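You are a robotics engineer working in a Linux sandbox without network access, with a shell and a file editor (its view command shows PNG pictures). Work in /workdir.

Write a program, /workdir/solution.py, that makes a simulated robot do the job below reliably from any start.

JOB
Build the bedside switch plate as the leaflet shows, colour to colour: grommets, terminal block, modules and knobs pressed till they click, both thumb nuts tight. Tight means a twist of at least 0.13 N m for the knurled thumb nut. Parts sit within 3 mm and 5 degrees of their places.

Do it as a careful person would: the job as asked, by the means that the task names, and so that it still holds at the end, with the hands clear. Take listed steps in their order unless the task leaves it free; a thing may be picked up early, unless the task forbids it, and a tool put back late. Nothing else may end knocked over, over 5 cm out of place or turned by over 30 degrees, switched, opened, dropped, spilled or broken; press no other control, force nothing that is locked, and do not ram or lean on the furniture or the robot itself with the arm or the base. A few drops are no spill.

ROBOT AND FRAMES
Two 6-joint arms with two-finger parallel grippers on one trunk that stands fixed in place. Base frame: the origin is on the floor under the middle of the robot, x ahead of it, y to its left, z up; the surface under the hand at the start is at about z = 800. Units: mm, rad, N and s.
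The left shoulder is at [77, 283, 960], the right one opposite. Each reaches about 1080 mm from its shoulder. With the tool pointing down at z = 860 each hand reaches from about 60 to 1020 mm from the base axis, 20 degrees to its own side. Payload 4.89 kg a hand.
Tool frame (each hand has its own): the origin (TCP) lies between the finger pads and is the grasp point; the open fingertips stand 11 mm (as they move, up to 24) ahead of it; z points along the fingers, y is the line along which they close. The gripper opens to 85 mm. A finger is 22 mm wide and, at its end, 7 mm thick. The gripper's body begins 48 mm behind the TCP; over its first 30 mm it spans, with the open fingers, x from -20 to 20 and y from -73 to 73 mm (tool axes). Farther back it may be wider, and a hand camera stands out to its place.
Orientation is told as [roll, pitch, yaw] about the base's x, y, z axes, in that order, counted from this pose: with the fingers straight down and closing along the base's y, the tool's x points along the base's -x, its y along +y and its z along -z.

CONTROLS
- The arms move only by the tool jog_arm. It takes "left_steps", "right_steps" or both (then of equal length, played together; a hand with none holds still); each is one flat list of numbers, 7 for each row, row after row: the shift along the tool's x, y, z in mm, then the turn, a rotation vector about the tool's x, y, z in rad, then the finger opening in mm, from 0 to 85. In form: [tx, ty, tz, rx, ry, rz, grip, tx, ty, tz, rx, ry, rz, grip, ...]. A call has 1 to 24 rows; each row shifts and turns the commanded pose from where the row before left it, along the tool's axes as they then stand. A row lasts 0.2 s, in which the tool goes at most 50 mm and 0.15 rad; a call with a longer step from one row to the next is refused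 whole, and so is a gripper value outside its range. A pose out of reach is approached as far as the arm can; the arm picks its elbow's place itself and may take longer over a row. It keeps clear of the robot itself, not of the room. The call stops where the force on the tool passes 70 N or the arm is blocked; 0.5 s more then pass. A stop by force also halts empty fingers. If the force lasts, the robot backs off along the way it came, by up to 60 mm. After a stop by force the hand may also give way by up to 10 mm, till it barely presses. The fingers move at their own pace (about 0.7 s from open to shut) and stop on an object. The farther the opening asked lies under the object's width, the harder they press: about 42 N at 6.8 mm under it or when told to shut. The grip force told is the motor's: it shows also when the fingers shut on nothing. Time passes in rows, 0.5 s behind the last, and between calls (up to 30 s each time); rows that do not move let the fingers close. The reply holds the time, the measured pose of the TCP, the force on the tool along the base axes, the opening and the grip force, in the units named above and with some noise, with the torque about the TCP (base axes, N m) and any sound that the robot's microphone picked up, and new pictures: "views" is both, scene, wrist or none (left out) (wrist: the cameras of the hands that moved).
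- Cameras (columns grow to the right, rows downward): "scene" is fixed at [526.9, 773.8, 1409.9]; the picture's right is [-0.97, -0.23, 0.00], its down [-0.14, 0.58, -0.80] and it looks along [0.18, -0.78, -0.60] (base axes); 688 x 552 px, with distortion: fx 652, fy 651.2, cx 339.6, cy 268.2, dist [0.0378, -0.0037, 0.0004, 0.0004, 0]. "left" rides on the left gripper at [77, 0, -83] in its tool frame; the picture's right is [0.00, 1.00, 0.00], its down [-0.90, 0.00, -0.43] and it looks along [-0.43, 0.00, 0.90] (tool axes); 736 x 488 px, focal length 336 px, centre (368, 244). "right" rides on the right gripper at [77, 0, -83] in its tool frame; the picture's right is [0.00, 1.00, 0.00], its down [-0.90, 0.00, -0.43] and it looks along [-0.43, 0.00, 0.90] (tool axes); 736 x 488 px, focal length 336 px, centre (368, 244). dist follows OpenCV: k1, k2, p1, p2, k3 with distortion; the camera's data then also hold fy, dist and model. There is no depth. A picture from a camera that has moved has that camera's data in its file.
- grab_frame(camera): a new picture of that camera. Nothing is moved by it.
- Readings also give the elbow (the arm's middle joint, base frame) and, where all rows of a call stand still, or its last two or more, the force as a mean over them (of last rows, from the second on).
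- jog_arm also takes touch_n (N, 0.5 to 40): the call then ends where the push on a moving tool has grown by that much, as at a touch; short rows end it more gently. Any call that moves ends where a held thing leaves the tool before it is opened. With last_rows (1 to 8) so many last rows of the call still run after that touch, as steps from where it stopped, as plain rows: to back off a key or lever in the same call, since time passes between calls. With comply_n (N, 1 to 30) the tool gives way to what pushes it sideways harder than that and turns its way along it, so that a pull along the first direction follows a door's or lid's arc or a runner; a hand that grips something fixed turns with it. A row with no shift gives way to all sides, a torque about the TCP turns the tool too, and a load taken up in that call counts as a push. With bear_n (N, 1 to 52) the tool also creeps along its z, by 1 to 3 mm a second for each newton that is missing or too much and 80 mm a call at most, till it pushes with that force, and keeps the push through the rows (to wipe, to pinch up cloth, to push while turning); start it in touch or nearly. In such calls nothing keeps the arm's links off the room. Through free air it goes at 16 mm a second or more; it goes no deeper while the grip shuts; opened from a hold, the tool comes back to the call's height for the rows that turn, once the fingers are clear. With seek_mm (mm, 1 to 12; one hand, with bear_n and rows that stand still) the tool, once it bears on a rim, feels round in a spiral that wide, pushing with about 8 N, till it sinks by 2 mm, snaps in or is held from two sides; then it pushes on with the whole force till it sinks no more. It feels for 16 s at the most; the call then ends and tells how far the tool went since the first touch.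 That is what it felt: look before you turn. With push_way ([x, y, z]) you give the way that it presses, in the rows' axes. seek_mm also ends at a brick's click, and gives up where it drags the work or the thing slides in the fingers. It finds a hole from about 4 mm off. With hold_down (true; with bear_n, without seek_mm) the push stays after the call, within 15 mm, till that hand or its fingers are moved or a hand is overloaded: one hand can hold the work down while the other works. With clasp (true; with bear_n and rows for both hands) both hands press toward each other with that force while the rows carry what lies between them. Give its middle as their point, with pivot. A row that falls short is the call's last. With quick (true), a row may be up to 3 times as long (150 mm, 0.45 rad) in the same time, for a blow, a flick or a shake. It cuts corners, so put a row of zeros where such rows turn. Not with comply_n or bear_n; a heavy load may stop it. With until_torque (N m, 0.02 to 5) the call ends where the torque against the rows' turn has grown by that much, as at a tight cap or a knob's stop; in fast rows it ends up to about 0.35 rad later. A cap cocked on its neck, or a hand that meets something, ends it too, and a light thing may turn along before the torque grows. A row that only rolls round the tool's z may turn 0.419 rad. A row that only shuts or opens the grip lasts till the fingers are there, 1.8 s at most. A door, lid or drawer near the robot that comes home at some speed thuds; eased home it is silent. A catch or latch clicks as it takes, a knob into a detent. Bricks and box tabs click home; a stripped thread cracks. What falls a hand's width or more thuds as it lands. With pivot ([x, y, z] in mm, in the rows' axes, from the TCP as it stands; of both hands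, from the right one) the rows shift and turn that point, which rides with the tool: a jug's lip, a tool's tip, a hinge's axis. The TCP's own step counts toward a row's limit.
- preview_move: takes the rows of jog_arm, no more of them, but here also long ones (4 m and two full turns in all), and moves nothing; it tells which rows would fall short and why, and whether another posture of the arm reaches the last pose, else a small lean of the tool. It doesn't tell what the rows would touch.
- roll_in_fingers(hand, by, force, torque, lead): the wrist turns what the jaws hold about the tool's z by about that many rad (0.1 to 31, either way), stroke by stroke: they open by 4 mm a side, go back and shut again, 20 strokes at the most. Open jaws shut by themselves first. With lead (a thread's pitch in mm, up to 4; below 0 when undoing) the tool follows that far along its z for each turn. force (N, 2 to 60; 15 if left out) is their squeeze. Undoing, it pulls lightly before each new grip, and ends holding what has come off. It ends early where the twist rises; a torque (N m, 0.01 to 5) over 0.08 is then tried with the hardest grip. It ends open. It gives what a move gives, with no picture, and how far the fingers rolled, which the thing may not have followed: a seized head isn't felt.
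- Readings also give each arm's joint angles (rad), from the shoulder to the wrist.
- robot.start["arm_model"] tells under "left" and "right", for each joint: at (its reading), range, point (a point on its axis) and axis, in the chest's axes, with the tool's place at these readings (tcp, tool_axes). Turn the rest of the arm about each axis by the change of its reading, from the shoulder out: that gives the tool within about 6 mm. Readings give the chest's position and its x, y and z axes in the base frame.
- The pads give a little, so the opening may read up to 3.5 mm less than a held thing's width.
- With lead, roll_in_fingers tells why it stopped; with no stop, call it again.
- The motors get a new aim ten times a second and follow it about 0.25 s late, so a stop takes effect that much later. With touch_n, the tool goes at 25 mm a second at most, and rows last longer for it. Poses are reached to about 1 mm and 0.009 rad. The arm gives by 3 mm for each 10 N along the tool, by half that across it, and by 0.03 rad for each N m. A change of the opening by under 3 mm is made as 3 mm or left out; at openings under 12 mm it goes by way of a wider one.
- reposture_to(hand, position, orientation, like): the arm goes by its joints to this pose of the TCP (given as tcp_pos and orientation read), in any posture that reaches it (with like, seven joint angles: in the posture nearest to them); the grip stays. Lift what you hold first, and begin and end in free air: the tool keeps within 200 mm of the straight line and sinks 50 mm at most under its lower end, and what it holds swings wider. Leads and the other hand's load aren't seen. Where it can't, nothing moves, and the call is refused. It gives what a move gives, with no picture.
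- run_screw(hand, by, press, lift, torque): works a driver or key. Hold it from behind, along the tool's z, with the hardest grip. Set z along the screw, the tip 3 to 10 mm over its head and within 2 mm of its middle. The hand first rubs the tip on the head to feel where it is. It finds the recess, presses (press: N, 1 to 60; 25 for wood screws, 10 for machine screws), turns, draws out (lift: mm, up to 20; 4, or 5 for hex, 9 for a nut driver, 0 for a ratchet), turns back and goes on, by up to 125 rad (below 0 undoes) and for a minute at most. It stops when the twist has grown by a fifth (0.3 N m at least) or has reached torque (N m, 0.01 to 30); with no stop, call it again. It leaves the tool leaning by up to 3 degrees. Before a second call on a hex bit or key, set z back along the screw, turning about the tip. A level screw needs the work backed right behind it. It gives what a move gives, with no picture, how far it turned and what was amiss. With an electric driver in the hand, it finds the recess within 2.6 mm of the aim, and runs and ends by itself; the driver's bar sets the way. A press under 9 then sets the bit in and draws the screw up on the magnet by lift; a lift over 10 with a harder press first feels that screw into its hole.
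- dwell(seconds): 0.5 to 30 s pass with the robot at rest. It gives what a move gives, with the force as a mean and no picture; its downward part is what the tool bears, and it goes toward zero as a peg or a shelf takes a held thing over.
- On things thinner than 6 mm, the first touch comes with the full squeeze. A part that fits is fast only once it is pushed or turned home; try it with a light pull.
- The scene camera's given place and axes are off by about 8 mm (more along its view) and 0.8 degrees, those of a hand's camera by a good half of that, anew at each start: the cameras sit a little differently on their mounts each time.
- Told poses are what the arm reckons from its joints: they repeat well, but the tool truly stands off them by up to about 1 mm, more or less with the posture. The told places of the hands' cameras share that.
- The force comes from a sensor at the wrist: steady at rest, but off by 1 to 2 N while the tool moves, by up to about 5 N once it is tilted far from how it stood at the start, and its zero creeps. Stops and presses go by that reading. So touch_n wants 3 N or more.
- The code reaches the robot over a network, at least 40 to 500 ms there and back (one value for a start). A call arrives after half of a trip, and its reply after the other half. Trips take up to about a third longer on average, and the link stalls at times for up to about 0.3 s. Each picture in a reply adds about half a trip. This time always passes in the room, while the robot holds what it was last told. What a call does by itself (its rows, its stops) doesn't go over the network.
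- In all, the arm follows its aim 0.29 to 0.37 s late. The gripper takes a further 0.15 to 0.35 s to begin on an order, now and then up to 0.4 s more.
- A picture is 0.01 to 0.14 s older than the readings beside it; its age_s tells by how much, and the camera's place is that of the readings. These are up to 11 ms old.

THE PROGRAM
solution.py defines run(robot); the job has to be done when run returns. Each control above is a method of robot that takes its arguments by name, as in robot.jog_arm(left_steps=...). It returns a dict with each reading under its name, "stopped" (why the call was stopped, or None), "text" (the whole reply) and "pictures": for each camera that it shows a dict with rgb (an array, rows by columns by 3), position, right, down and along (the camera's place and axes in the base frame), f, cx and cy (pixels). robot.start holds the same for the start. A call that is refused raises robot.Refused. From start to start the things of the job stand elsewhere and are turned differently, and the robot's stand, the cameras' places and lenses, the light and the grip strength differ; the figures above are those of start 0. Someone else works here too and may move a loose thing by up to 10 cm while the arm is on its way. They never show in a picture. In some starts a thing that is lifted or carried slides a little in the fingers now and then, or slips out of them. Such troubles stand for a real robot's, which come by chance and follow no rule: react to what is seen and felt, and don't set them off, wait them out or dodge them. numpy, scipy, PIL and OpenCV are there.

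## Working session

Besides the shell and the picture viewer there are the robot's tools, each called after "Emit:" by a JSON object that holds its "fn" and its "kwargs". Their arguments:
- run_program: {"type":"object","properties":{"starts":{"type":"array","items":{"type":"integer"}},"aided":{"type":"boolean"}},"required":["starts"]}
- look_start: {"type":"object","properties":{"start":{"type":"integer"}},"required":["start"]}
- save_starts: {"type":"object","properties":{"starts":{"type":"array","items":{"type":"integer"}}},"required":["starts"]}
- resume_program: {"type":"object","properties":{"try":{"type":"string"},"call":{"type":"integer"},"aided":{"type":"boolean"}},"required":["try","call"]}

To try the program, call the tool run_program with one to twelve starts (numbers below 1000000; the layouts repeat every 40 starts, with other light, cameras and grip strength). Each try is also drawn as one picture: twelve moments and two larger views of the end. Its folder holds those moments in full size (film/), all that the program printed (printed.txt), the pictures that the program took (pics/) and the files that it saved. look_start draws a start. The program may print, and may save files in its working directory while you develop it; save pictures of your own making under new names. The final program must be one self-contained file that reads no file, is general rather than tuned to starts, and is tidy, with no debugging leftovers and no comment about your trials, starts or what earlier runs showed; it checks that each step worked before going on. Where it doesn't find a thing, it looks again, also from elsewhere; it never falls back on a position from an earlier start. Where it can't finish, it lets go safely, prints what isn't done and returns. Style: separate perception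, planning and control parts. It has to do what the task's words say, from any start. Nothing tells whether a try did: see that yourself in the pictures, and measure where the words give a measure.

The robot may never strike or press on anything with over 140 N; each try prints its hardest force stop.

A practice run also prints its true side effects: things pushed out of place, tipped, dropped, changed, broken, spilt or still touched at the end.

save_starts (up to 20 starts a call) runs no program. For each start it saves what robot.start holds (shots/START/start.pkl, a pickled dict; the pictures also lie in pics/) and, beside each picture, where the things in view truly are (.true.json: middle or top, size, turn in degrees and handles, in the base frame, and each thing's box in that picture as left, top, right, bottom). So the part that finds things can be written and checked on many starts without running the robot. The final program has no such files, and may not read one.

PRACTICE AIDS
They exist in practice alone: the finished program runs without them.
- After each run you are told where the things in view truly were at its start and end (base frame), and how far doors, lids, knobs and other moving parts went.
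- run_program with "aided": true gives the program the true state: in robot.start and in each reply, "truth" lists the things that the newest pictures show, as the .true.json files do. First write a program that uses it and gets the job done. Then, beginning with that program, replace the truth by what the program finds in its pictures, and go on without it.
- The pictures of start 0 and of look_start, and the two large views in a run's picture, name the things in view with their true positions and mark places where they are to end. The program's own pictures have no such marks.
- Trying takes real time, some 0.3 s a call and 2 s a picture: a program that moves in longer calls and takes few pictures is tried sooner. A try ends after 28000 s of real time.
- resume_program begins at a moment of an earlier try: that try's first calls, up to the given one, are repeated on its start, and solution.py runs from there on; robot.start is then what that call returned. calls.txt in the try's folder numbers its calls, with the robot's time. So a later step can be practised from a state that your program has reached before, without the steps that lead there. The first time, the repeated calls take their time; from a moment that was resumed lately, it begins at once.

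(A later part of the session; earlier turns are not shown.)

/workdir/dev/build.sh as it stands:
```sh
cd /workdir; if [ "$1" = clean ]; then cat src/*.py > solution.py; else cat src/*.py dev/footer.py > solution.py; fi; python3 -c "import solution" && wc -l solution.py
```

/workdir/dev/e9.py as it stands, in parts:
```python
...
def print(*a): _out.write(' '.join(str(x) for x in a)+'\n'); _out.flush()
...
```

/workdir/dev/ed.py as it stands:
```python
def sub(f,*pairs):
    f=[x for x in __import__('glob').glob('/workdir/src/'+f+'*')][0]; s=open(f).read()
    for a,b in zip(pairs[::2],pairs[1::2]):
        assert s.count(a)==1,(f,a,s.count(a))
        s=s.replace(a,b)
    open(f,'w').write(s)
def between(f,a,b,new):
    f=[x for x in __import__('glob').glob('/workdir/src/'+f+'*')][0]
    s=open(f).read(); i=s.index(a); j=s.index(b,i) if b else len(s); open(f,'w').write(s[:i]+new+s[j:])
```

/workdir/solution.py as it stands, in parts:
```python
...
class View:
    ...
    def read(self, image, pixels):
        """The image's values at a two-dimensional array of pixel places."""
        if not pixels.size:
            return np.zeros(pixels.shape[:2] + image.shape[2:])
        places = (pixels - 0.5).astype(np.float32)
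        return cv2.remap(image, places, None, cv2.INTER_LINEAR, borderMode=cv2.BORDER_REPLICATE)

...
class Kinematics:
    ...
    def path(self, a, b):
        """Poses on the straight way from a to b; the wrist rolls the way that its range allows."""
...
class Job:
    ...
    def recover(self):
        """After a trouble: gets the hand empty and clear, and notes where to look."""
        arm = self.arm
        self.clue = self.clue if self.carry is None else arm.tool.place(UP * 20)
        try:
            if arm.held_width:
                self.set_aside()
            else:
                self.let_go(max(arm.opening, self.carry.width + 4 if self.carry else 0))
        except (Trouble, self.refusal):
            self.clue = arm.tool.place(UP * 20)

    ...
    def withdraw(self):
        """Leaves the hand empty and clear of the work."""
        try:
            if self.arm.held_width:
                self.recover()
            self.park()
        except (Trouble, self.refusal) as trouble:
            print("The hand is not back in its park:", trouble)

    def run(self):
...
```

Emit:
{"fn": "run_program", "kwargs": {"starts": [27001,27004,27006,27008,27009,27011,27014,27020,27024,27029,27031,27037]}}

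```text
start 27001: the program ran to its end; ended at 1716 s after 645 calls; force stops 0; side effects: none; picture: runs/048_start27001/film.png
truly, at the start (base frame, mm): grey grid frame middle [830.0, 265.0, 816.0], turned -90.0 degrees; brass faceplate middle [935.0, 277.0, 824.0], turned -80.0 degrees; rubber cable grommet middle [760.0, 195.0, 820.0], turned -90.0 degrees; rubber cable grommet middle [767.0, 91.0, 820.0], turned -82.0 degrees; earth terminal block middle [779.0, 234.0, 819.0], turned -128.0 degrees; rocker switch module middle [887.0, -300.0, 824.0], turned -90.0 degrees; red dimmer module middle [949.0, 119.0, 824.0], turned 165.0 degrees; blue dimmer module middle [883.0, -182.0, 824.0], turned 82.0 degrees; charger module middle [986.0, -109.0, 824.0], turned -1.0 degrees; knurled thumb nut middle [702.0, -121.0, 809.0], turned -82.0 degrees; red dimmer knob middle [699.0, -270.0, 811.0], turned 94.0 degrees; knurled thumb nut middle [841.0, -262.0, 819.0], turned -67.0 degrees; blue dimmer knob middle [773.0, -258.0, 820.0], turned 105.0 degrees
truly, at the end (base frame, mm): brass faceplate middle [851.0, 39.0, 870.0], turned 90.0 degrees; rocker switch module middle [851.0, 81.0, 867.0], turned 90.0 degrees; red dimmer module middle [851.0, 53.0, 873.0], turned -90.0 degrees; blue dimmer module middle [851.0, 25.0, 873.0], turned -90.0 degrees; charger module middle [851.0, -3.0, 867.0], turned 90.0 degrees; knurled thumb nut middle [851.0, 107.0, 889.0], turned 3.0 degrees; red dimmer knob middle [851.0, 53.0, 892.0], turned -167.0 degrees; knurled thumb nut middle [851.0, -29.0, 889.0], turned -175.0 degrees; blue dimmer knob middle [851.0, 25.0, 892.0], turned -164.0 degrees
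truly, parts that move: drill driver chuck turns from 0 (shut) to 360 (open) degrees: -0 at the start, -0 to -0 on the way, -0 at the end; drill driver battery release button slides from 0 (shut) to 4 (open) mm: -0 at the start, -0 to -0 on the way, -0 at the end; arbor press ram slides from 0 (shut) to 40 (open) mm: -0 at the start, -0 to -0 on the way, -0 at the end; fluted dowel slides from 0 (shut) to 25 (open) mm: 0 at the start, 0 to 0 on the way, 0 at the end; glue gun switch turns from -8 (shut) to 8 (open) degrees: -8 at the start, -8 to -8 on the way, -8 at the end; glue gun trigger slides from 0 (shut) to 12 (open) mm: -0 at the start, -0 to -0 on the way, -0 at the end
The switch plate is built.

start 27004: the program ran to its end; ended at 1529 s after 581 calls; force stops 0; side effects: none; picture: runs/048_start27004/film.png
truly, at the start (base frame, mm): grey grid frame middle [949.0, -42.0, 816.0], turned -87.0 degrees; brass faceplate middle [891.0, 129.0, 824.0], turned 9.0 degrees; rubber cable grommet middle [760.0, 40.0, 820.0], turned 170.0 degrees; rubber cable grommet middle [769.0, -16.0, 820.0], turned -154.0 degrees; earth terminal block middle [811.0, 207.0, 819.0], turned 120.0 degrees; rocker switch module middle [863.0, -331.0, 824.0], turned -52.0 degrees; red dimmer module middle [976.0, -215.0, 824.0], turned 43.0 degrees; blue dimmer module middle [758.0, -210.0, 824.0], turned 58.0 degrees; charger module middle [921.0, -201.0, 824.0], turned -139.0 degrees; knurled thumb nut middle [917.0, -265.0, 819.0], turned 122.0 degrees; red dimmer knob middle [818.0, -307.0, 820.0], turned -179.0 degrees; knurled thumb nut middle [673.0, -252.0, 807.0], turned -58.0 degrees; blue dimmer knob middle [814.0, -440.0, 808.0], turned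 -154.0 degrees; glue gun switch middle [850.0, -670.0, 949.0], turned to -8.0 degrees (shut -8.0, open 8.0); glue gun trigger middle [841.0, -655.0, 885.0], slid to -0.0 (shut 0.0, open 12.0); glue gun middle [836.0, -646.0, 873.0], turned -150.0 degrees
truly, at the end (base frame, mm): brass faceplate middle [850.0, -58.0, 870.0], turned -90.0 degrees; rocker switch module middle [850.0, -16.0, 867.0], turned -89.0 degrees; red dimmer module middle [850.0, -44.0, 873.0], turned 91.0 degrees; blue dimmer module middle [850.0, -72.0, 873.0], turned 90.0 degrees; charger module middle [850.0, -100.0, 867.0], turned -90.0 degrees; knurled thumb nut middle [851.0, 9.0, 889.0], turned -158.0 degrees; red dimmer knob middle [850.0, -44.0, 892.0], turned 105.0 degrees; knurled thumb nut middle [851.0, -127.0, 889.0], turned 11.0 degrees; blue dimmer knob middle [850.0, -72.0, 892.0], turned -165.0 degrees
truly, parts that move: glue gun switch turns from -8 (shut) to 8 (open) degrees: -8 at the start, -8 to -8 on the way, -8 at the end; glue gun trigger slides from 0 (shut) to 12 (open) mm: -0 at the start, -0 to -0 on the way, -0 at the end; drill driver chuck turns from 0 (shut) to 360 (open) degrees: -0 at the start, -0 to -0 on the way, -0 at the end; drill driver battery release button slides from 0 (shut) to 4 (open) mm: -0 at the start, -0 to -0 on the way, -0 at the end; drill driver trigger slides from 0 (shut) to 8 (open) mm: -0 at the start, -0 to -0 on the way, -0 at the end; arbor press ram slides from 0 (shut) to 40 (open) mm: -0 at the start, -0 to -0 on the way, -0 at the end; fluted dowel slides from 0 (shut) to 25 (open) mm: 0 at the start, 0 to 0 on the way, 0 at the end
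The switch plate is built.

start 27006: the program ran to its end; ended at 1533 s after 688 calls; force stops 0; side effects: none; picture: runs/048_start27006/film.png
truly, at the start (base frame, mm): grey grid frame middle [780.0, 315.0, 816.0], turned -90.0 degrees; brass faceplate middle [894.0, 341.0, 824.0], turned 87.0 degrees; rubber cable grommet middle [710.0, 245.0, 820.0], turned -90.0 degrees; rubber cable grommet middle [726.0, 280.0, 820.0], turned -172.0 degrees; earth terminal block middle [736.0, 358.0, 819.0], turned 93.0 degrees; rocker switch module middle [935.0, -215.0, 824.0], turned 153.0 degrees; red dimmer module middle [903.0, 40.0, 824.0], turned 179.0 degrees; blue dimmer module middle [929.0, -157.0, 824.0], turned -156.0 degrees; charger module middle [909.0, -80.0, 824.0], turned 140.0 degrees; knurled thumb nut middle [880.0, -233.0, 819.0], turned -125.0 degrees; red dimmer knob middle [771.0, -87.0, 820.0], turned -79.0 degrees; knurled thumb nut middle [783.0, -264.0, 819.0], turned 52.0 degrees; blue dimmer knob middle [639.0, -96.0, 808.0], turned 44.0 degrees; mounted steel back box middle [800.0, 90.0, 851.0], turned -90.0 degrees; switch kit board middle [810.0, 90.0, 810.0], turned -90.0 degrees
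truly, at the end (base frame, mm): brass faceplate middle [801.0, 90.0, 870.0], turned 89.0 degrees; rocker switch module middle [802.0, 132.0, 867.0], turned 89.0 degrees; red dimmer module middle [801.0, 104.0, 873.0], turned -91.0 degrees; blue dimmer module middle [801.0, 76.0, 873.0], turned 90.0 degrees; charger module middle [801.0, 48.0, 867.0], turned 89.0 degrees; knurled thumb nut middle [801.0, 158.0, 889.0], turned 74.0 degrees; red dimmer knob middle [801.0, 104.0, 892.0], turned -168.0 degrees; knurled thumb nut middle [800.0, 22.0, 889.0], turned -48.0 degrees; blue dimmer knob middle [801.0, 76.0, 892.0], turned 75.0 degrees
truly, parts that move: glue gun switch turns from -8 (shut) to 8 (open) degrees: -8 at the start, -8 to -8 on the way, -8 at the end; drill driver chuck turns from 0 (shut) to 360 (open) degrees: -0 at the start, -0 to -0 on the way, -0 at the end; drill driver battery release button slides from 0 (shut) to 4 (open) mm: -0 at the start, -0 to -0 on the way, -0 at the end; arbor press ram slides from 0 (shut) to 40 (open) mm: -0 at the start, -0 to -0 on the way, -0 at the end; fluted dowel slides from 0 (shut) to 25 (open) mm: 0 at the start, 0 to 0 on the way, 0 at the end; glue gun trigger slides from 0 (shut) to 12 (open) mm: -0 at the start, -0 to -0 on the way, -0 at the end; laser level switch turns from -8 (shut) to 8 (open) degrees: -8 at the start, -8 to -8 on the way, -8 at the end
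The switch plate is built.

start 27008: the program ran to its end; ended at 1413 s after 623 calls; force stops 0; side effects: none; picture: runs/048_start27008/film.png
truly, at the start (base frame, mm): grey grid frame middle [680.0, 265.0, 816.0], turned -90.0 degrees; brass faceplate middle [791.0, 298.0, 824.0], turned 98.0 degrees; rubber cable grommet middle [601.0, -23.0, 820.0], turned -150.0 degrees; rubber cable grommet middle [628.0, 185.0, 820.0], turned 65.0 degrees; earth terminal block middle [610.0, 305.0, 819.0], turned -90.0 degrees; rocker switch module middle [725.0, -190.0, 824.0], turned -98.0 degrees; red dimmer module middle [718.0, -110.0, 824.0], turned -170.0 degrees; blue dimmer module middle [831.0, -249.0, 824.0], turned -145.0 degrees; charger module middle [782.0, -28.0, 824.0], turned 22.0 degrees; knurled thumb nut middle [625.0, -106.0, 819.0], turned -163.0 degrees; red dimmer knob middle [635.0, -262.0, 820.0], turned 89.0 degrees; knurled thumb nut middle [542.0, -172.0, 807.0], turned -165.0 degrees; blue dimmer knob middle [676.0, -179.0, 820.0], turned 26.0 degrees; drill driver chuck middle [787.0, 460.0, 1007.0], turned to -0.0 degrees (shut 0.0, open 360.0); arbor press ram middle [925.0, -280.0, 990.0], slid to -0.0 (shut 0.0, open 40.0); glue gun switch middle [700.0, -570.0, 949.0], turned to -8.0 degrees (shut -8.0, open 8.0)
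truly, at the end (base frame, mm): brass faceplate middle [700.0, 41.0, 870.0], turned 90.0 degrees; rocker switch module middle [699.0, 83.0, 867.0], turned -90.0 degrees; red dimmer module middle [699.0, 55.0, 873.0], turned 90.0 degrees; blue dimmer module middle [699.0, 27.0, 873.0], turned 90.0 degrees; charger module middle [699.0, -1.0, 867.0], turned 90.0 degrees; knurled thumb nut middle [699.0, 109.0, 889.0], turned 81.0 degrees; red dimmer knob middle [699.0, 55.0, 892.0], turned 45.0 degrees; knurled thumb nut middle [699.0, -27.0, 889.0], turned 64.0 degrees; blue dimmer knob middle [699.0, 27.0, 892.0], turned -41.0 degrees; glue gun switch middle [700.0, -570.0, 949.0], turned to -8.0 degrees (shut -8.0, open 8.0); glue gun trigger middle [691.0, -555.0, 885.0], slid to -0.0 (shut 0.0, open 12.0); socket tester middle [650.0, -743.0, 940.0], turned 180.0 degrees; glue gun middle [686.0, -546.0, 873.0], turned -150.0 degrees
truly, parts that move: drill driver chuck turns from 0 (shut) to 360 (open) degrees: -0 at the start, -0 to -0 on the way, -0 at the end; arbor press ram slides from 0 (shut) to 40 (open) mm: -0 at the start, -0 to -0 on the way, -0 at the end; glue gun switch turns from -8 (shut) to 8 (open) degrees: -8 at the start, -8 to -8 on the way, -8 at the end; drill driver trigger slides from 0 (shut) to 8 (open) mm: -0 at the start, -0 to -0 on the way, -0 at the end; drill driver direction switch slides from 0 (shut) to 8 (open) mm: 0 at the start, 0 to 0 on the way, 0 at the end; drill driver battery release button slides from 0 (shut) to 4 (open) mm: -0 at the start, -0 to -0 on the way, -0 at the end; fluted dowel slides from 0 (shut) to 25 (open) mm: 0 at the start, 0 to 0 on the way, 0 at the end; laser level switch turns from -8 (shut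) to 8 (open) degrees: -8 at the start, -8 to -8 on the way, -8 at the end
The switch plate is built.

start 27009: the program ran to its end; ended at 1472 s after 684 calls; force stops 0; side effects: none; picture: runs/048_start27009/film.png
truly, at the start (base frame, mm): grey grid frame middle [830.0, 365.0, 816.0], turned -90.0 degrees; brass faceplate middle [925.0, 365.0, 824.0], turned -90.0 degrees; rubber cable grommet middle [767.0, 272.0, 820.0], turned 6.0 degrees; rubber cable grommet middle [768.0, 316.0, 820.0], turned 37.0 degrees; earth terminal block middle [782.0, 396.0, 819.0], turned 103.0 degrees; rocker switch module middle [962.0, -108.0, 824.0], turned -134.0 degrees; red dimmer module middle [976.0, 100.0, 824.0], turned -94.0 degrees; blue dimmer module middle [903.0, -210.0, 824.0], turned 92.0 degrees; charger module middle [974.0, 142.0, 824.0], turned -100.0 degrees; knurled thumb nut middle [792.0, -12.0, 819.0], turned 25.0 degrees; red dimmer knob middle [751.0, -187.0, 820.0], turned 86.0 degrees; knurled thumb nut middle [810.0, -247.0, 807.0], turned 44.0 degrees; blue dimmer knob middle [777.0, -135.0, 820.0], turned 12.0 degrees; mounted steel back box middle [850.0, 140.0, 851.0], turned -90.0 degrees
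truly, at the end (base frame, mm): brass faceplate middle [851.0, 141.0, 870.0], turned -90.0 degrees; rocker switch module middle [851.0, 184.0, 867.0], turned 91.0 degrees; red dimmer module middle [851.0, 156.0, 873.0], turned -90.0 degrees; blue dimmer module middle [851.0, 128.0, 873.0], turned 90.0 degrees; charger module middle [851.0, 100.0, 867.0], turned -89.0 degrees; knurled thumb nut middle [851.0, 209.0, 889.0], turned -65.0 degrees; red dimmer knob middle [851.0, 156.0, 892.0], turned 43.0 degrees; knurled thumb nut middle [851.0, 73.0, 889.0], turned -81.0 degrees; blue dimmer knob middle [851.0, 128.0, 892.0], turned -45.0 degrees
truly, parts that move: drill driver chuck turns from 0 (shut) to 360 (open) degrees: -0 at the start, -0 to -0 on the way, -0 at the end; drill driver battery release button slides from 0 (shut) to 4 (open) mm: -0 at the start, -0 to -0 on the way, -0 at the end; arbor press ram slides from 0 (shut) to 40 (open) mm: -0 at the start, -0 to -0 on the way, -0 at the end; fluted dowel slides from 0 (shut) to 25 (open) mm: 0 at the start, 0 to 0 on the way, 0 at the end; glue gun switch turns from -8 (shut) to 8 (open) degrees: -8 at the start, -8 to -8 on the way, -8 at the end; glue gun trigger slides from 0 (shut) to 12 (open) mm: -0 at the start, -0 to -0 on the way, -0 at the end
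The switch plate is built.

start 27011: the program ran to its end; ended at 1354 s after 604 calls; force stops 0; side effects: none; picture: runs/048_start27011/film.png
truly, at the start (base frame, mm): grey grid frame middle [730.0, 215.0, 816.0], turned -90.0 degrees; brass faceplate middle [825.0, 215.0, 824.0], turned -90.0 degrees; rubber cable grommet middle [677.0, 244.0, 820.0], turned -126.0 degrees; rubber cable grommet middle [651.0, 56.0, 820.0], turned 78.0 degrees; earth terminal block middle [658.0, -74.0, 819.0], turned -52.0 degrees; rocker switch module middle [828.0, -423.0, 812.0], turned 100.0 degrees; red dimmer module middle [872.0, -177.0, 824.0], turned 43.0 degrees; blue dimmer module middle [610.0, -171.0, 820.0], turned 179.0 degrees; charger module middle [840.0, -36.0, 824.0], turned 15.0 degrees; knurled thumb nut middle [651.0, -120.0, 819.0], turned -14.0 degrees; red dimmer knob middle [564.0, -182.0, 808.0], turned 34.0 degrees; knurled thumb nut middle [680.0, -339.0, 819.0], turned 101.0 degrees; blue dimmer knob middle [636.0, -306.0, 820.0], turned -106.0 degrees; drill driver chuck middle [837.0, 410.0, 1007.0], turned to -0.0 degrees (shut 0.0, open 360.0); glue gun switch middle [750.0, -620.0, 949.0], turned to -8.0 degrees (shut -8.0, open 8.0); glue gun trigger middle [741.0, -604.0, 885.0], slid to -0.0 (shut 0.0, open 12.0)
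truly, at the end (base frame, mm): brass faceplate middle [750.0, -9.0, 870.0], turned -89.0 degrees; rocker switch module middle [750.0, 33.0, 867.0], turned 91.0 degrees; red dimmer module middle [750.0, 5.0, 873.0], turned -89.0 degrees; blue dimmer module middle [751.0, -23.0, 873.0], turned 91.0 degrees; charger module middle [751.0, -51.0, 867.0], turned 91.0 degrees; knurled thumb nut middle [750.0, 58.0, 889.0], turned -151.0 degrees; red dimmer knob middle [750.0, 5.0, 892.0], turned 122.0 degrees; knurled thumb nut middle [750.0, -78.0, 889.0], turned 4.0 degrees; blue dimmer knob middle [751.0, -23.0, 892.0], turned -14.0 degrees; glue gun switch middle [750.0, -620.0, 949.0], turned to -8.0 degrees (shut -8.0, open 8.0)
truly, parts that move: drill driver chuck turns from 0 (shut) to 360 (open) degrees: -0 at the start, -0 to -0 on the way, -0 at the end; glue gun switch turns from -8 (shut) to 8 (open) degrees: -8 at the start, -8 to -8 on the way, -8 at the end; glue gun trigger slides from 0 (shut) to 12 (open) mm: -0 at the start, -0 to -0 on the way, -0 at the end; laser level switch turns from -8 (shut) to 8 (open) degrees: -8 at the start, -8 to -8 on the way, -8 at the end; drill driver battery release button slides from 0 (shut) to 4 (open) mm: -0 at the start, -0 to -0 on the way, -0 at the end; arbor press ram slides from 0 (shut) to 40 (open) mm: -0 at the start, -0 to -0 on the way, -0 at the end; fluted dowel slides from 0 (shut) to 25 (open) mm: 0 at the start, 0 to 0 on the way, 0 at the end
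The switch plate is built.

start 27014: the program ran to its end; ended at 1621 s after 660 calls; force stops 0; side effects: none; picture: runs/048_start27014/film.png
truly, at the start (base frame, mm): grey grid frame middle [780.0, 265.0, 816.0], turned -90.0 degrees; brass faceplate middle [875.0, 265.0, 824.0], turned -90.0 degrees; rubber cable grommet middle [708.0, 210.0, 820.0], turned 127.0 degrees; rubber cable grommet middle [717.0, 52.0, 820.0], turned 149.0 degrees; earth terminal block middle [709.0, 253.0, 819.0], turned 91.0 degrees; rocker switch module middle [818.0, -316.0, 824.0], turned -172.0 degrees; red dimmer module middle [922.0, -66.0, 824.0], turned 99.0 degrees; blue dimmer module middle [851.0, -198.0, 824.0], turned -126.0 degrees; charger module middle [849.0, -108.0, 824.0], turned -102.0 degrees; knurled thumb nut middle [758.0, -97.0, 819.0], turned 140.0 degrees; red dimmer knob middle [771.0, -303.0, 820.0], turned 41.0 degrees; knurled thumb nut middle [647.0, -136.0, 807.0], turned -59.0 degrees; blue dimmer knob middle [632.0, -236.0, 808.0], turned -98.0 degrees; glue gun switch middle [800.0, -570.0, 949.0], turned to -8.0 degrees (shut -8.0, open 8.0); glue gun trigger middle [791.0, -555.0, 885.0], slid to -0.0 (shut 0.0, open 12.0); drill driver chuck middle [887.0, 460.0, 1007.0], turned to -0.0 degrees (shut 0.0, open 360.0)
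truly, at the end (base frame, mm): brass faceplate middle [799.0, 42.0, 870.0], turned -90.0 degrees; rocker switch module middle [800.0, 83.0, 867.0], turned 90.0 degrees; red dimmer module middle [800.0, 55.0, 873.0], turned 90.0 degrees; blue dimmer module middle [800.0, 27.0, 873.0], turned -90.0 degrees; charger module middle [800.0, -1.0, 867.0], turned 90.0 degrees; knurled thumb nut middle [800.0, 109.0, 889.0], turned 106.0 degrees; red dimmer knob middle [800.0, 55.0, 892.0], turned -45.0 degrees; knurled thumb nut middle [800.0, -27.0, 889.0], turned 54.0 degrees; blue dimmer knob middle [800.0, 27.0, 892.0], turned -106.0 degrees
truly, parts that move: glue gun switch turns from -8 (shut) to 8 (open) degrees: -8 at the start, -8 to -8 on the way, -8 at the end; glue gun trigger slides from 0 (shut) to 12 (open) mm: -0 at the start, -0 to -0 on the way, -0 at the end; drill driver chuck turns from 0 (shut) to 360 (open) degrees: -0 at the start, -0 to -0 on the way, -0 at the end; drill driver trigger slides from 0 (shut) to 8 (open) mm: -0 at the start, -0 to -0 on the way, -0 at the end; drill driver battery release button slides from 0 (shut) to 4 (open) mm: -0 at the start, -0 to -0 on the way, -0 at the end; arbor press ram slides from 0 (shut) to 40 (open) mm: -0 at the start, -0 to -0 on the way, -0 at the end; fluted dowel slides from 0 (shut) to 25 (open) mm: 0 at the start, 0 to 0 on the way, 0 at the end
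The switch plate is built.

start 27020: the program ran to its end; ended at 1421 s after 587 calls; force stops 0; side effects: none; picture: runs/048_start27020/film.png
truly, at the start (base frame, mm): grey grid frame middle [780.0, 265.0, 816.0], turned -90.0 degrees; brass faceplate middle [875.0, 265.0, 824.0], turned -90.0 degrees; rubber cable grommet middle [710.0, 195.0, 820.0], turned -90.0 degrees; rubber cable grommet middle [709.0, 259.0, 820.0], turned 139.0 degrees; earth terminal block middle [710.0, 305.0, 819.0], turned -90.0 degrees; rocker switch module middle [876.0, -332.0, 818.0], turned -86.0 degrees; red dimmer module middle [897.0, 15.0, 824.0], turned 163.0 degrees; blue dimmer module middle [847.0, -171.0, 824.0], turned 83.0 degrees; charger module middle [802.0, -123.0, 824.0], turned 94.0 degrees; knurled thumb nut middle [941.0, -212.0, 819.0], turned -61.0 degrees; red dimmer knob middle [707.0, -298.0, 820.0], turned 175.0 degrees; knurled thumb nut middle [748.0, -171.0, 819.0], turned 95.0 degrees; blue dimmer knob middle [774.0, -296.0, 820.0], turned 142.0 degrees; drill driver chuck middle [887.0, 460.0, 1007.0], turned to -0.0 degrees (shut 0.0, open 360.0); drill driver trigger middle [982.0, 460.0, 959.0], slid to -0.0 (shut 0.0, open 8.0); mounted steel back box middle [800.0, 40.0, 851.0], turned -90.0 degrees
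truly, at the end (base frame, mm): brass faceplate middle [801.0, 42.0, 870.0], turned -90.0 degrees; rocker switch module middle [800.0, 83.0, 867.0], turned -91.0 degrees; red dimmer module middle [800.0, 55.0, 873.0], turned 89.0 degrees; blue dimmer module middle [800.0, 27.0, 873.0], turned 90.0 degrees; charger module middle [800.0, -1.0, 867.0], turned 89.0 degrees; knurled thumb nut middle [801.0, -28.0, 889.0], turned -150.0 degrees; red dimmer knob middle [800.0, 55.0, 892.0], turned 88.0 degrees; knurled thumb nut middle [801.0, 108.0, 889.0], turned 24.0 degrees; blue dimmer knob middle [800.0, 27.0, 892.0], turned 55.0 degrees
truly, parts that move: drill driver chuck turns from 0 (shut) to 360 (open) degrees: -0 at the start, -0 to -0 on the way, -0 at the end; drill driver trigger slides from 0 (shut) to 8 (open) mm: -0 at the start, -0 to -0 on the way, -0 at the end; drill driver battery release button slides from 0 (shut) to 4 (open) mm: -0 at the start, -0 to -0 on the way, -0 at the end; arbor press ram slides from 0 (shut) to 40 (open) mm: -0 at the start, -0 to -0 on the way, -0 at the end; fluted dowel slides from 0 (shut) to 25 (open) mm: 0 at the start, 0 to 0 on the way, 0 at the end; glue gun trigger slides from 0 (shut) to 12 (open) mm: -0 at the start, -0 to -0 on the way, -0 at the end
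The switch plate is built.

start 27024: the program ran to its end; ended at 1401 s after 631 calls; force stops 0; side effects: none; picture: runs/048_start27024/film.png
truly, at the start (base frame, mm): grey grid frame middle [730.0, 315.0, 816.0], turned -90.0 degrees; brass faceplate middle [821.0, 341.0, 824.0], turned -105.0 degrees; rubber cable grommet middle [660.0, 221.0, 820.0], turned 47.0 degrees; rubber cable grommet middle [661.0, 271.0, 820.0], turned 149.0 degrees; earth terminal block middle [668.0, 176.0, 819.0], turned 91.0 degrees; rocker switch module middle [890.0, -225.0, 824.0], turned 55.0 degrees; red dimmer module middle [850.0, 105.0, 824.0], turned -164.0 degrees; blue dimmer module middle [785.0, -205.0, 824.0], turned -168.0 degrees; charger module middle [735.0, -72.0, 824.0], turned 97.0 degrees; knurled thumb nut middle [864.0, -135.0, 819.0], turned -177.0 degrees; red dimmer knob middle [640.0, -84.0, 820.0], turned 141.0 degrees; knurled thumb nut middle [699.0, -233.0, 819.0], turned 90.0 degrees; blue dimmer knob middle [694.0, -295.0, 811.0], turned 176.0 degrees; drill driver chuck middle [837.0, 510.0, 1007.0], turned to -0.0 degrees (shut 0.0, open 360.0); glue gun switch middle [750.0, -520.0, 949.0], turned to -8.0 degrees (shut -8.0, open 8.0); mounted steel back box middle [750.0, 90.0, 851.0], turned -90.0 degrees
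truly, at the end (base frame, mm): brass faceplate middle [751.0, 90.0, 870.0], turned -90.0 degrees; rocker switch module middle [750.0, 133.0, 867.0], turned 91.0 degrees; red dimmer module middle [750.0, 105.0, 873.0], turned -89.0 degrees; blue dimmer module middle [750.0, 77.0, 873.0], turned 90.0 degrees; charger module middle [750.0, 49.0, 867.0], turned 90.0 degrees; knurled thumb nut middle [751.0, 159.0, 889.0], turned -122.0 degrees; red dimmer knob middle [750.0, 105.0, 892.0], turned -135.0 degrees; knurled thumb nut middle [751.0, 23.0, 889.0], turned 158.0 degrees; blue dimmer knob middle [750.0, 77.0, 892.0], turned 44.0 degrees; glue gun switch middle [750.0, -520.0, 949.0], turned to -8.0 degrees (shut -8.0, open 8.0); glue gun trigger middle [741.0, -505.0, 885.0], slid to -0.0 (shut 0.0, open 12.0)
truly, parts that move: drill driver chuck turns from 0 (shut) to 360 (open) degrees: -0 at the start, -0 to -0 on the way, -0 at the end; glue gun switch turns from -8 (shut) to 8 (open) degrees: -8 at the start, -8 to -8 on the way, -8 at the end; glue gun trigger slides from 0 (shut) to 12 (open) mm: -0 at the start, -0 to -0 on the way, -0 at the end; drill driver trigger slides from 0 (shut) to 8 (open) mm: -0 at the start, -0 to -0 on the way, -0 at the end; drill driver battery release button slides from 0 (shut) to 4 (open) mm: -0 at the start, -0 to -0 on the way, -0 at the end; arbor press ram slides from 0 (shut) to 40 (open) mm: -0 at the start, -0 to -0 on the way, -0 at the end; fluted dowel slides from 0 (shut) to 25 (open) mm: 0 at the start, 0 to 0 on the way, 0 at the end; laser level switch turns from -8 (shut) to 8 (open) degrees: -8 at the start, -8 to -8 on the way, -8 at the end
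The switch plate is built.

start 27029: the program ran to its end; ended at 1576 s after 667 calls; force stops 0; side effects: none; picture: runs/048_start27029/film.png
truly, at the start (base frame, mm): grey grid frame middle [699.0, 287.0, 816.0], turned -88.0 degrees; brass faceplate middle [775.0, 315.0, 824.0], turned -90.0 degrees; rubber cable grommet middle [600.0, 238.0, 820.0], turned 116.0 degrees; rubber cable grommet middle [610.0, 295.0, 820.0], turned -90.0 degrees; earth terminal block middle [606.0, 337.0, 819.0], turned -99.0 degrees; rocker switch module middle [827.0, -223.0, 824.0], turned -80.0 degrees; red dimmer module middle [819.0, -42.0, 824.0], turned -124.0 degrees; blue dimmer module middle [822.0, -106.0, 824.0], turned -147.0 degrees; charger module middle [833.0, 112.0, 824.0], turned -14.0 degrees; knurled thumb nut middle [731.0, -156.0, 819.0], turned -1.0 degrees; red dimmer knob middle [682.0, -282.0, 813.0], turned -54.0 degrees; knurled thumb nut middle [551.0, -199.0, 809.0], turned -88.0 degrees; blue dimmer knob middle [524.0, -84.0, 808.0], turned -160.0 degrees; drill driver chuck middle [787.0, 510.0, 1007.0], turned to -0.0 degrees (shut 0.0, open 360.0); drill driver middle [895.0, 510.0, 944.0], turned 90.0 degrees; drill driver direction switch middle [912.0, 506.0, 974.0], slid to 0.0 (shut 0.0, open 8.0)
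truly, at the end (base frame, mm): brass faceplate middle [702.0, 90.0, 870.0], turned -90.0 degrees; rocker switch module middle [701.0, 132.0, 867.0], turned -90.0 degrees; red dimmer module middle [701.0, 104.0, 873.0], turned -90.0 degrees; blue dimmer module middle [701.0, 76.0, 873.0], turned -90.0 degrees; charger module middle [701.0, 48.0, 867.0], turned -90.0 degrees; knurled thumb nut middle [701.0, 159.0, 889.0], turned -69.0 degrees; red dimmer knob middle [701.0, 104.0, 892.0], turned 40.0 degrees; knurled thumb nut middle [701.0, 23.0, 889.0], turned -82.0 degrees; blue dimmer knob middle [701.0, 76.0, 892.0], turned -104.0 degrees; glue gun switch middle [700.0, -520.0, 949.0], turned to -8.0 degrees (shut -8.0, open 8.0); socket tester middle [650.0, -693.0, 940.0], turned 180.0 degrees; glue gun trigger middle [691.0, -505.0, 885.0], slid to -0.0 (shut 0.0, open 12.0); glue gun middle [686.0, -496.0, 873.0], turned -150.0 degrees; glue stick middle [746.0, -599.0, 925.0], turned -150.0 degrees
truly, parts that move: drill driver chuck turns from 0 (shut) to 360 (open) degrees: -0 at the start, -0 to -0 on the way, -0 at the end; drill driver direction switch slides from 0 (shut) to 8 (open) mm: 0 at the start, 0 to 0 on the way, 0 at the end; glue gun switch turns from -8 (shut) to 8 (open) degrees: -8 at the start, -8 to -8 on the way, -8 at the end; glue gun trigger slides from 0 (shut) to 12 (open) mm: -0 at the start, -0 to -0 on the way, -0 at the end; laser level switch turns from -8 (shut) to 8 (open) degrees: -8 at the start, -8 to -8 on the way, -8 at the end; drill driver battery release button slides from 0 (shut) to 4 (open) mm: -0 at the start, -0 to -0 on the way, -0 at the end; arbor press ram slides from 0 (shut) to 40 (open) mm: -0 at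 the start, -0 to -0 on the way, -0 at the end; fluted dowel slides from 0 (shut) to 25 (open) mm: 0 at the start, 0 to 0 on the way, 0 at the end
The switch plate is built.

start 27031: the program ran to its end; ended at 1480 s after 613 calls; force stops 0; side effects: none; picture: runs/048_start27031/film.png
truly, at the start (base frame, mm): grey grid frame middle [960.0, -40.0, 816.0], turned -92.0 degrees; brass faceplate middle [906.0, 185.0, 824.0], turned 38.0 degrees; rubber cable grommet middle [799.0, 81.0, 820.0], turned 124.0 degrees; rubber cable grommet middle [799.0, 149.0, 820.0], turned 136.0 degrees; earth terminal block middle [759.0, 31.0, 819.0], turned 11.0 degrees; rocker switch module middle [758.0, -180.0, 824.0], turned -49.0 degrees; red dimmer module middle [951.0, -203.0, 824.0], turned 72.0 degrees; blue dimmer module middle [919.0, -277.0, 824.0], turned 179.0 degrees; charger module middle [894.0, -207.0, 824.0], turned -59.0 degrees; knurled thumb nut middle [870.0, -396.0, 819.0], turned -54.0 degrees; red dimmer knob middle [759.0, -357.0, 820.0], turned -85.0 degrees; knurled thumb nut middle [672.0, -294.0, 807.0], turned -34.0 degrees; blue dimmer knob middle [697.0, -328.0, 811.0], turned 98.0 degrees; glue gun switch middle [850.0, -670.0, 949.0], turned to -8.0 degrees (shut -8.0, open 8.0); glue gun trigger middle [841.0, -655.0, 885.0], slid to -0.0 (shut 0.0, open 12.0); glue gun middle [836.0, -646.0, 873.0], turned -150.0 degrees
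truly, at the end (base frame, mm): brass faceplate middle [850.0, -59.0, 870.0], turned -90.0 degrees; rocker switch module middle [851.0, -18.0, 867.0], turned -90.0 degrees; red dimmer module middle [851.0, -46.0, 873.0], turned 89.0 degrees; blue dimmer module middle [851.0, -74.0, 873.0], turned 90.0 degrees; charger module middle [851.0, -102.0, 867.0], turned -90.0 degrees; knurled thumb nut middle [850.0, -128.0, 889.0], turned 14.0 degrees; red dimmer knob middle [851.0, -46.0, 892.0], turned -165.0 degrees; knurled thumb nut middle [851.0, 8.0, 889.0], turned -129.0 degrees; blue dimmer knob middle [851.0, -74.0, 892.0], turned 166.0 degrees
truly, parts that move: glue gun switch turns from -8 (shut) to 8 (open) degrees: -8 at the start, -8 to -8 on the way, -8 at the end; glue gun trigger slides from 0 (shut) to 12 (open) mm: -0 at the start, -0 to -0 on the way, -0 at the end; drill driver chuck turns from 0 (shut) to 360 (open) degrees: -0 at the start, -0 to -0 on the way, -0 at the end; drill driver battery release button slides from 0 (shut) to 4 (open) mm: -0 at the start, -0 to -0 on the way, -0 at the end; arbor press ram slides from 0 (shut) to 40 (open) mm: -0 at the start, -0 to -0 on the way, -0 at the end; fluted dowel slides from 0 (shut) to 25 (open) mm: 0 at the start, 0 to 0 on the way, 0 at the end
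The switch plate is built.

start 27037: the program ran to its end; ended at 1342 s after 577 calls; force stops 0; side effects: none; picture: runs/048_start27037/film.png
truly, at the start (base frame, mm): grey grid frame middle [780.0, 315.0, 816.0], turned -90.0 degrees; brass faceplate middle [858.0, 344.0, 824.0], turned -97.0 degrees; rubber cable grommet middle [710.0, 245.0, 820.0], turned -90.0 degrees; rubber cable grommet middle [726.0, 300.0, 820.0], turned 124.0 degrees; earth terminal block middle [706.0, 182.0, 819.0], turned 74.0 degrees; rocker switch module middle [931.0, -214.0, 824.0], turned -69.0 degrees; red dimmer module middle [790.0, -75.0, 834.0], turned -90.0 degrees; blue dimmer module middle [913.0, -135.0, 824.0], turned 92.0 degrees; charger module middle [888.0, -42.0, 824.0], turned 41.0 degrees; knurled thumb nut middle [650.0, -48.0, 809.0], turned 92.0 degrees; red dimmer knob middle [750.0, -250.0, 820.0], turned -159.0 degrees; knurled thumb nut middle [711.0, -161.0, 819.0], turned 159.0 degrees; blue dimmer knob middle [795.0, -154.0, 820.0], turned 129.0 degrees; drill driver chuck middle [887.0, 510.0, 1007.0], turned to -0.0 degrees (shut 0.0, open 360.0); mounted steel back box middle [800.0, 90.0, 851.0], turned -90.0 degrees; switch kit board middle [810.0, 90.0, 810.0], turned -90.0 degrees
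truly, at the end (base frame, mm): brass faceplate middle [798.0, 90.0, 870.0], turned -90.0 degrees; rocker switch module middle [799.0, 132.0, 867.0], turned 90.0 degrees; red dimmer module middle [799.0, 104.0, 873.0], turned -90.0 degrees; blue dimmer module middle [799.0, 76.0, 873.0], turned 90.0 degrees; charger module middle [798.0, 48.0, 867.0], turned 89.0 degrees; knurled thumb nut middle [799.0, 158.0, 889.0], turned 116.0 degrees; red dimmer knob middle [799.0, 104.0, 892.0], turned -74.0 degrees; knurled thumb nut middle [799.0, 22.0, 889.0], turned 101.0 degrees; blue dimmer knob middle [799.0, 76.0, 892.0], turned -163.0 degrees
truly, parts that move: drill driver chuck turns from 0 (shut) to 360 (open) degrees: -0 at the start, -0 to -0 on the way, -0 at the end; drill driver battery release button slides from 0 (shut) to 4 (open) mm: -0 at the start, -0 to -0 on the way, -0 at the end; arbor press ram slides from 0 (shut) to 40 (open) mm: -0 at the start, -0 to -0 on the way, -0 at the end; fluted dowel slides from 0 (shut) to 25 (open) mm: 0 at the start, 0 to 0 on the way, 0 at the end
The switch plate is built.
```

```bash
cd /workdir; md5sum solution.py; ls runs/048_start27001 runs/048_start27001/pics | head -14 | tr '\n' ' '; echo; sed -n '100,104p' runs/048_start27001/calls.txt | cut -c1-220; grep -h -i -E 'roll' runs/048_start27001/calls.txt | cut -c1-260; cat runs/048*/calls.txt | sed -E 's/[-0-9.]+/N/g' | cut -c1-130 | sort | uniq -c | sort -rn | head -12
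python3 - <<'E'
import glob,cv2,numpy as np,os
ims=[]
for d in sorted(glob.glob('/workdir/runs/048*')):
    f=sorted(glob.glob(d+'/pics/*.png')+glob.glob(d+'/pics/*.jpg'),key=lambda f:int(os.path.basename(f).split('_')[0]))[-1]
    im=cv2.imread(f)[30:400,150:590]; im=cv2.resize(im,None,fx=.75,fy=.75); cv2.putText(im,d[-5:]+' '+os.path.basename(f),(2,12),0,.45,(0,255,255)); ims.append(im)
cv2.imwrite('/workdir/pics/m.png',np.vstack([np.hstack(ims[i:i+4]) for i in (0,4,8)]))
E
```

```text
9a1f6f8bfae0219b270dc12c06baed16  solution.py
runs/048_start27001: calls.txt film film.png pics printed.txt solution.py  runs/048_start27001/pics: 000_left.json 000_left.png 000_right.json 000_right.png 000_scene.json 
100 248.1 s jog_arm
101 249.6 s jog_arm
102 251.1 s jog_arm
103 255.8 s jog_arm
104 257.4 s jog_arm
511 1224.0 s roll_in_fingers
515 1307.9 s roll_in_fingers
555 1452.2 s roll_in_fingers
559 1535.8 s roll_in_fingers
   5917 N N s jog_arm
   1595 N N s grab_frame
     48 N N s roll_in_fingers
```

View /workdir/pics/m.png

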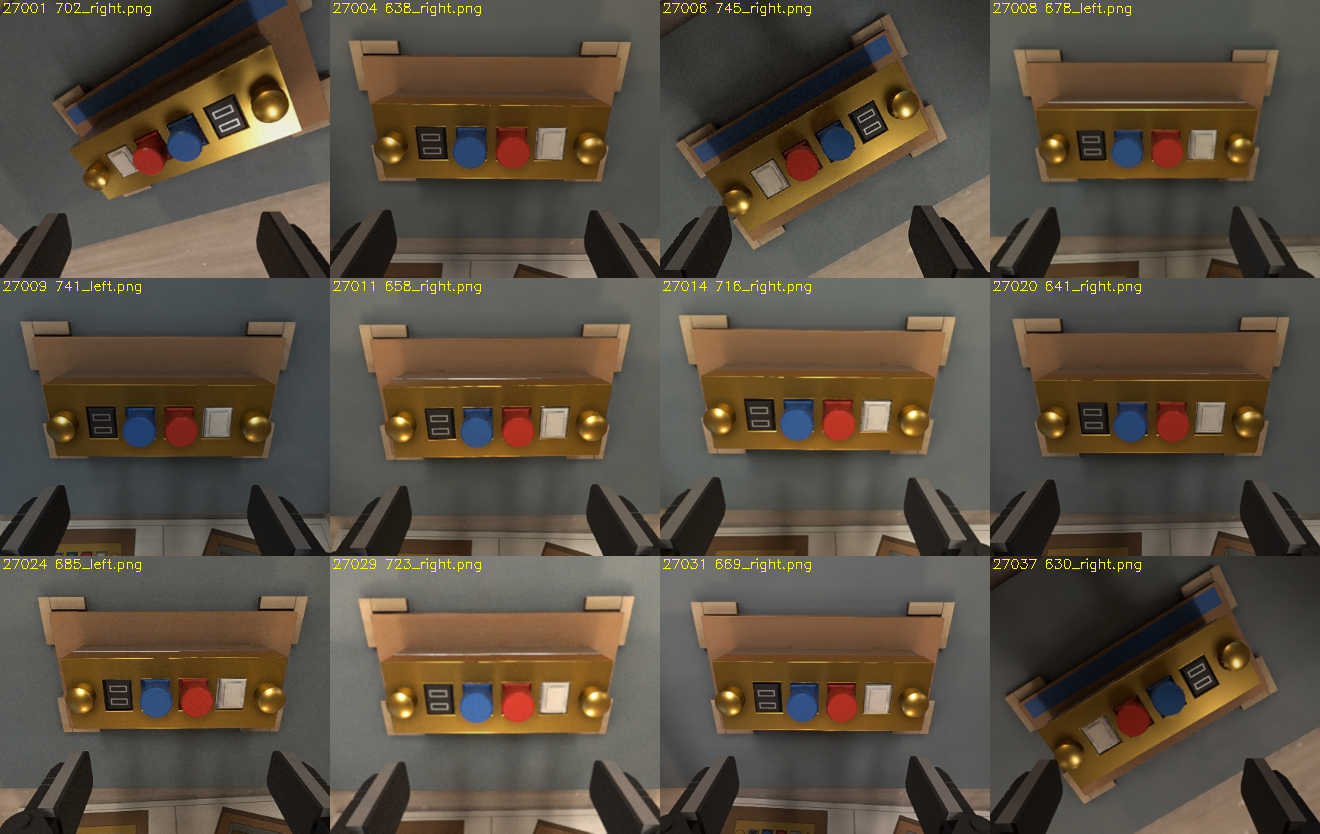

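```bash
cd /workdir && python3 - <<'E'
exec(open('/workdir/dev/ed.py').read())
sub('60','''            except (Trouble, self.refusal):
                if self.carry and not self.arm.held_width:''','''            except (Trouble, self.refusal) as trouble:
                print(f"Trouble with the {kind.name}: {trouble}.")
                if self.carry and not self.arm.held_width:''')
E
bash dev/build.sh clean && python3 -c "import ast;ast.parse(open('/workdir/solution.py').read())" && awk 'length>120' solution.py; md5sum solution.py; grep -h -o "HEARD [^|]*" runs/04[0-7]*/out.txt | sed 's/ *$//' | sort | uniq -c; grep -h 'roll_in_fingers' runs/047*/out.txt | sed 's/.*|//' | sort | uniq -c
```

```text
2163 solution.py
6140300954b6ba2d571cb54c96eb5782  solution.py
    500 HEARD snap
      1 HEARD thud
      1  971.4 #479       . L roll_in_fingers {'by': 31, 'force': 15, 'torque': 0.2, 'lead': 1.0} [801.2, 107.5, 911.0] w 28.7   
      1  988.2 #440       . L roll_in_fingers {'by': 31, 'force': 15, 'torque': 0.2, 'lead': 1.0} [800.3, 158.9, 911.5] w 28.8   
     12  the twist at the wrist rose to the torque asked for
      1 1022.5 #488       . L roll_in_fingers {'by': 31, 'force': 15, 'torque': 0.2, 'lead': 1.0} [600.0, 208.7, 909.8] w 28.7   
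      1 1029.7 #493       . L roll_in_fingers {'by': 31, 'force': 15, 'torque': 0.2, 'lead': 1.0} [800.7, 108.1, 911.3] w 28.9   
      1 1111.3 #512       . L roll_in_fingers {'by': 31, 'force': 15, 'torque': 0.2, 'lead': 1.0} [901.1, 158.4, 910.5] w 28.9   
      1 1204.3 #486       . L roll_in_fingers {'by': 31, 'force': 15, 'torque': 0.2, 'lead': 1.0} [800.1, 23.1, 911.5] w 28.8   
      1 1204.4 #510       . L roll_in_fingers {'by': 31, 'force': 15, 'torque': 0.2, 'lead': 1.0} [799.1, 57.5, 909.6] w 28.8   
      1 1254.3 #544       . R roll_in_fingers {'by': 31, 'force': 15, 'torque': 0.2, 'lead': 1.0} [798.8, -29.5, 911.9] w 28.9 F [-1.7 -0.4  2.5]  
      1 1266.2 #566       . R roll_in_fingers {'by': 31, 'force': 15, 'torque': 0.2, 'lead': 1.0} [799.9, -28.2, 911.6] w 28.7   
      1 1328.3 #565       . L roll_in_fingers {'by': 31, 'force': 15, 'torque': 0.2, 'lead': 1.0} [600.7, 72.5, 908.6] w 28.7   
      1 1347.2 #564       . L roll_in_fingers {'by': 31, 'force': 15, 'torque': 0.2, 'lead': 1.0} [899.3, 24.8, 911.9] w 30.0   
      1 1439.9 #559       . R roll_in_fingers {'by': 31, 'force': 15, 'torque': 0.2, 'lead': 1.0} [799.1, -78.8, 911.1] w 28.8   
```

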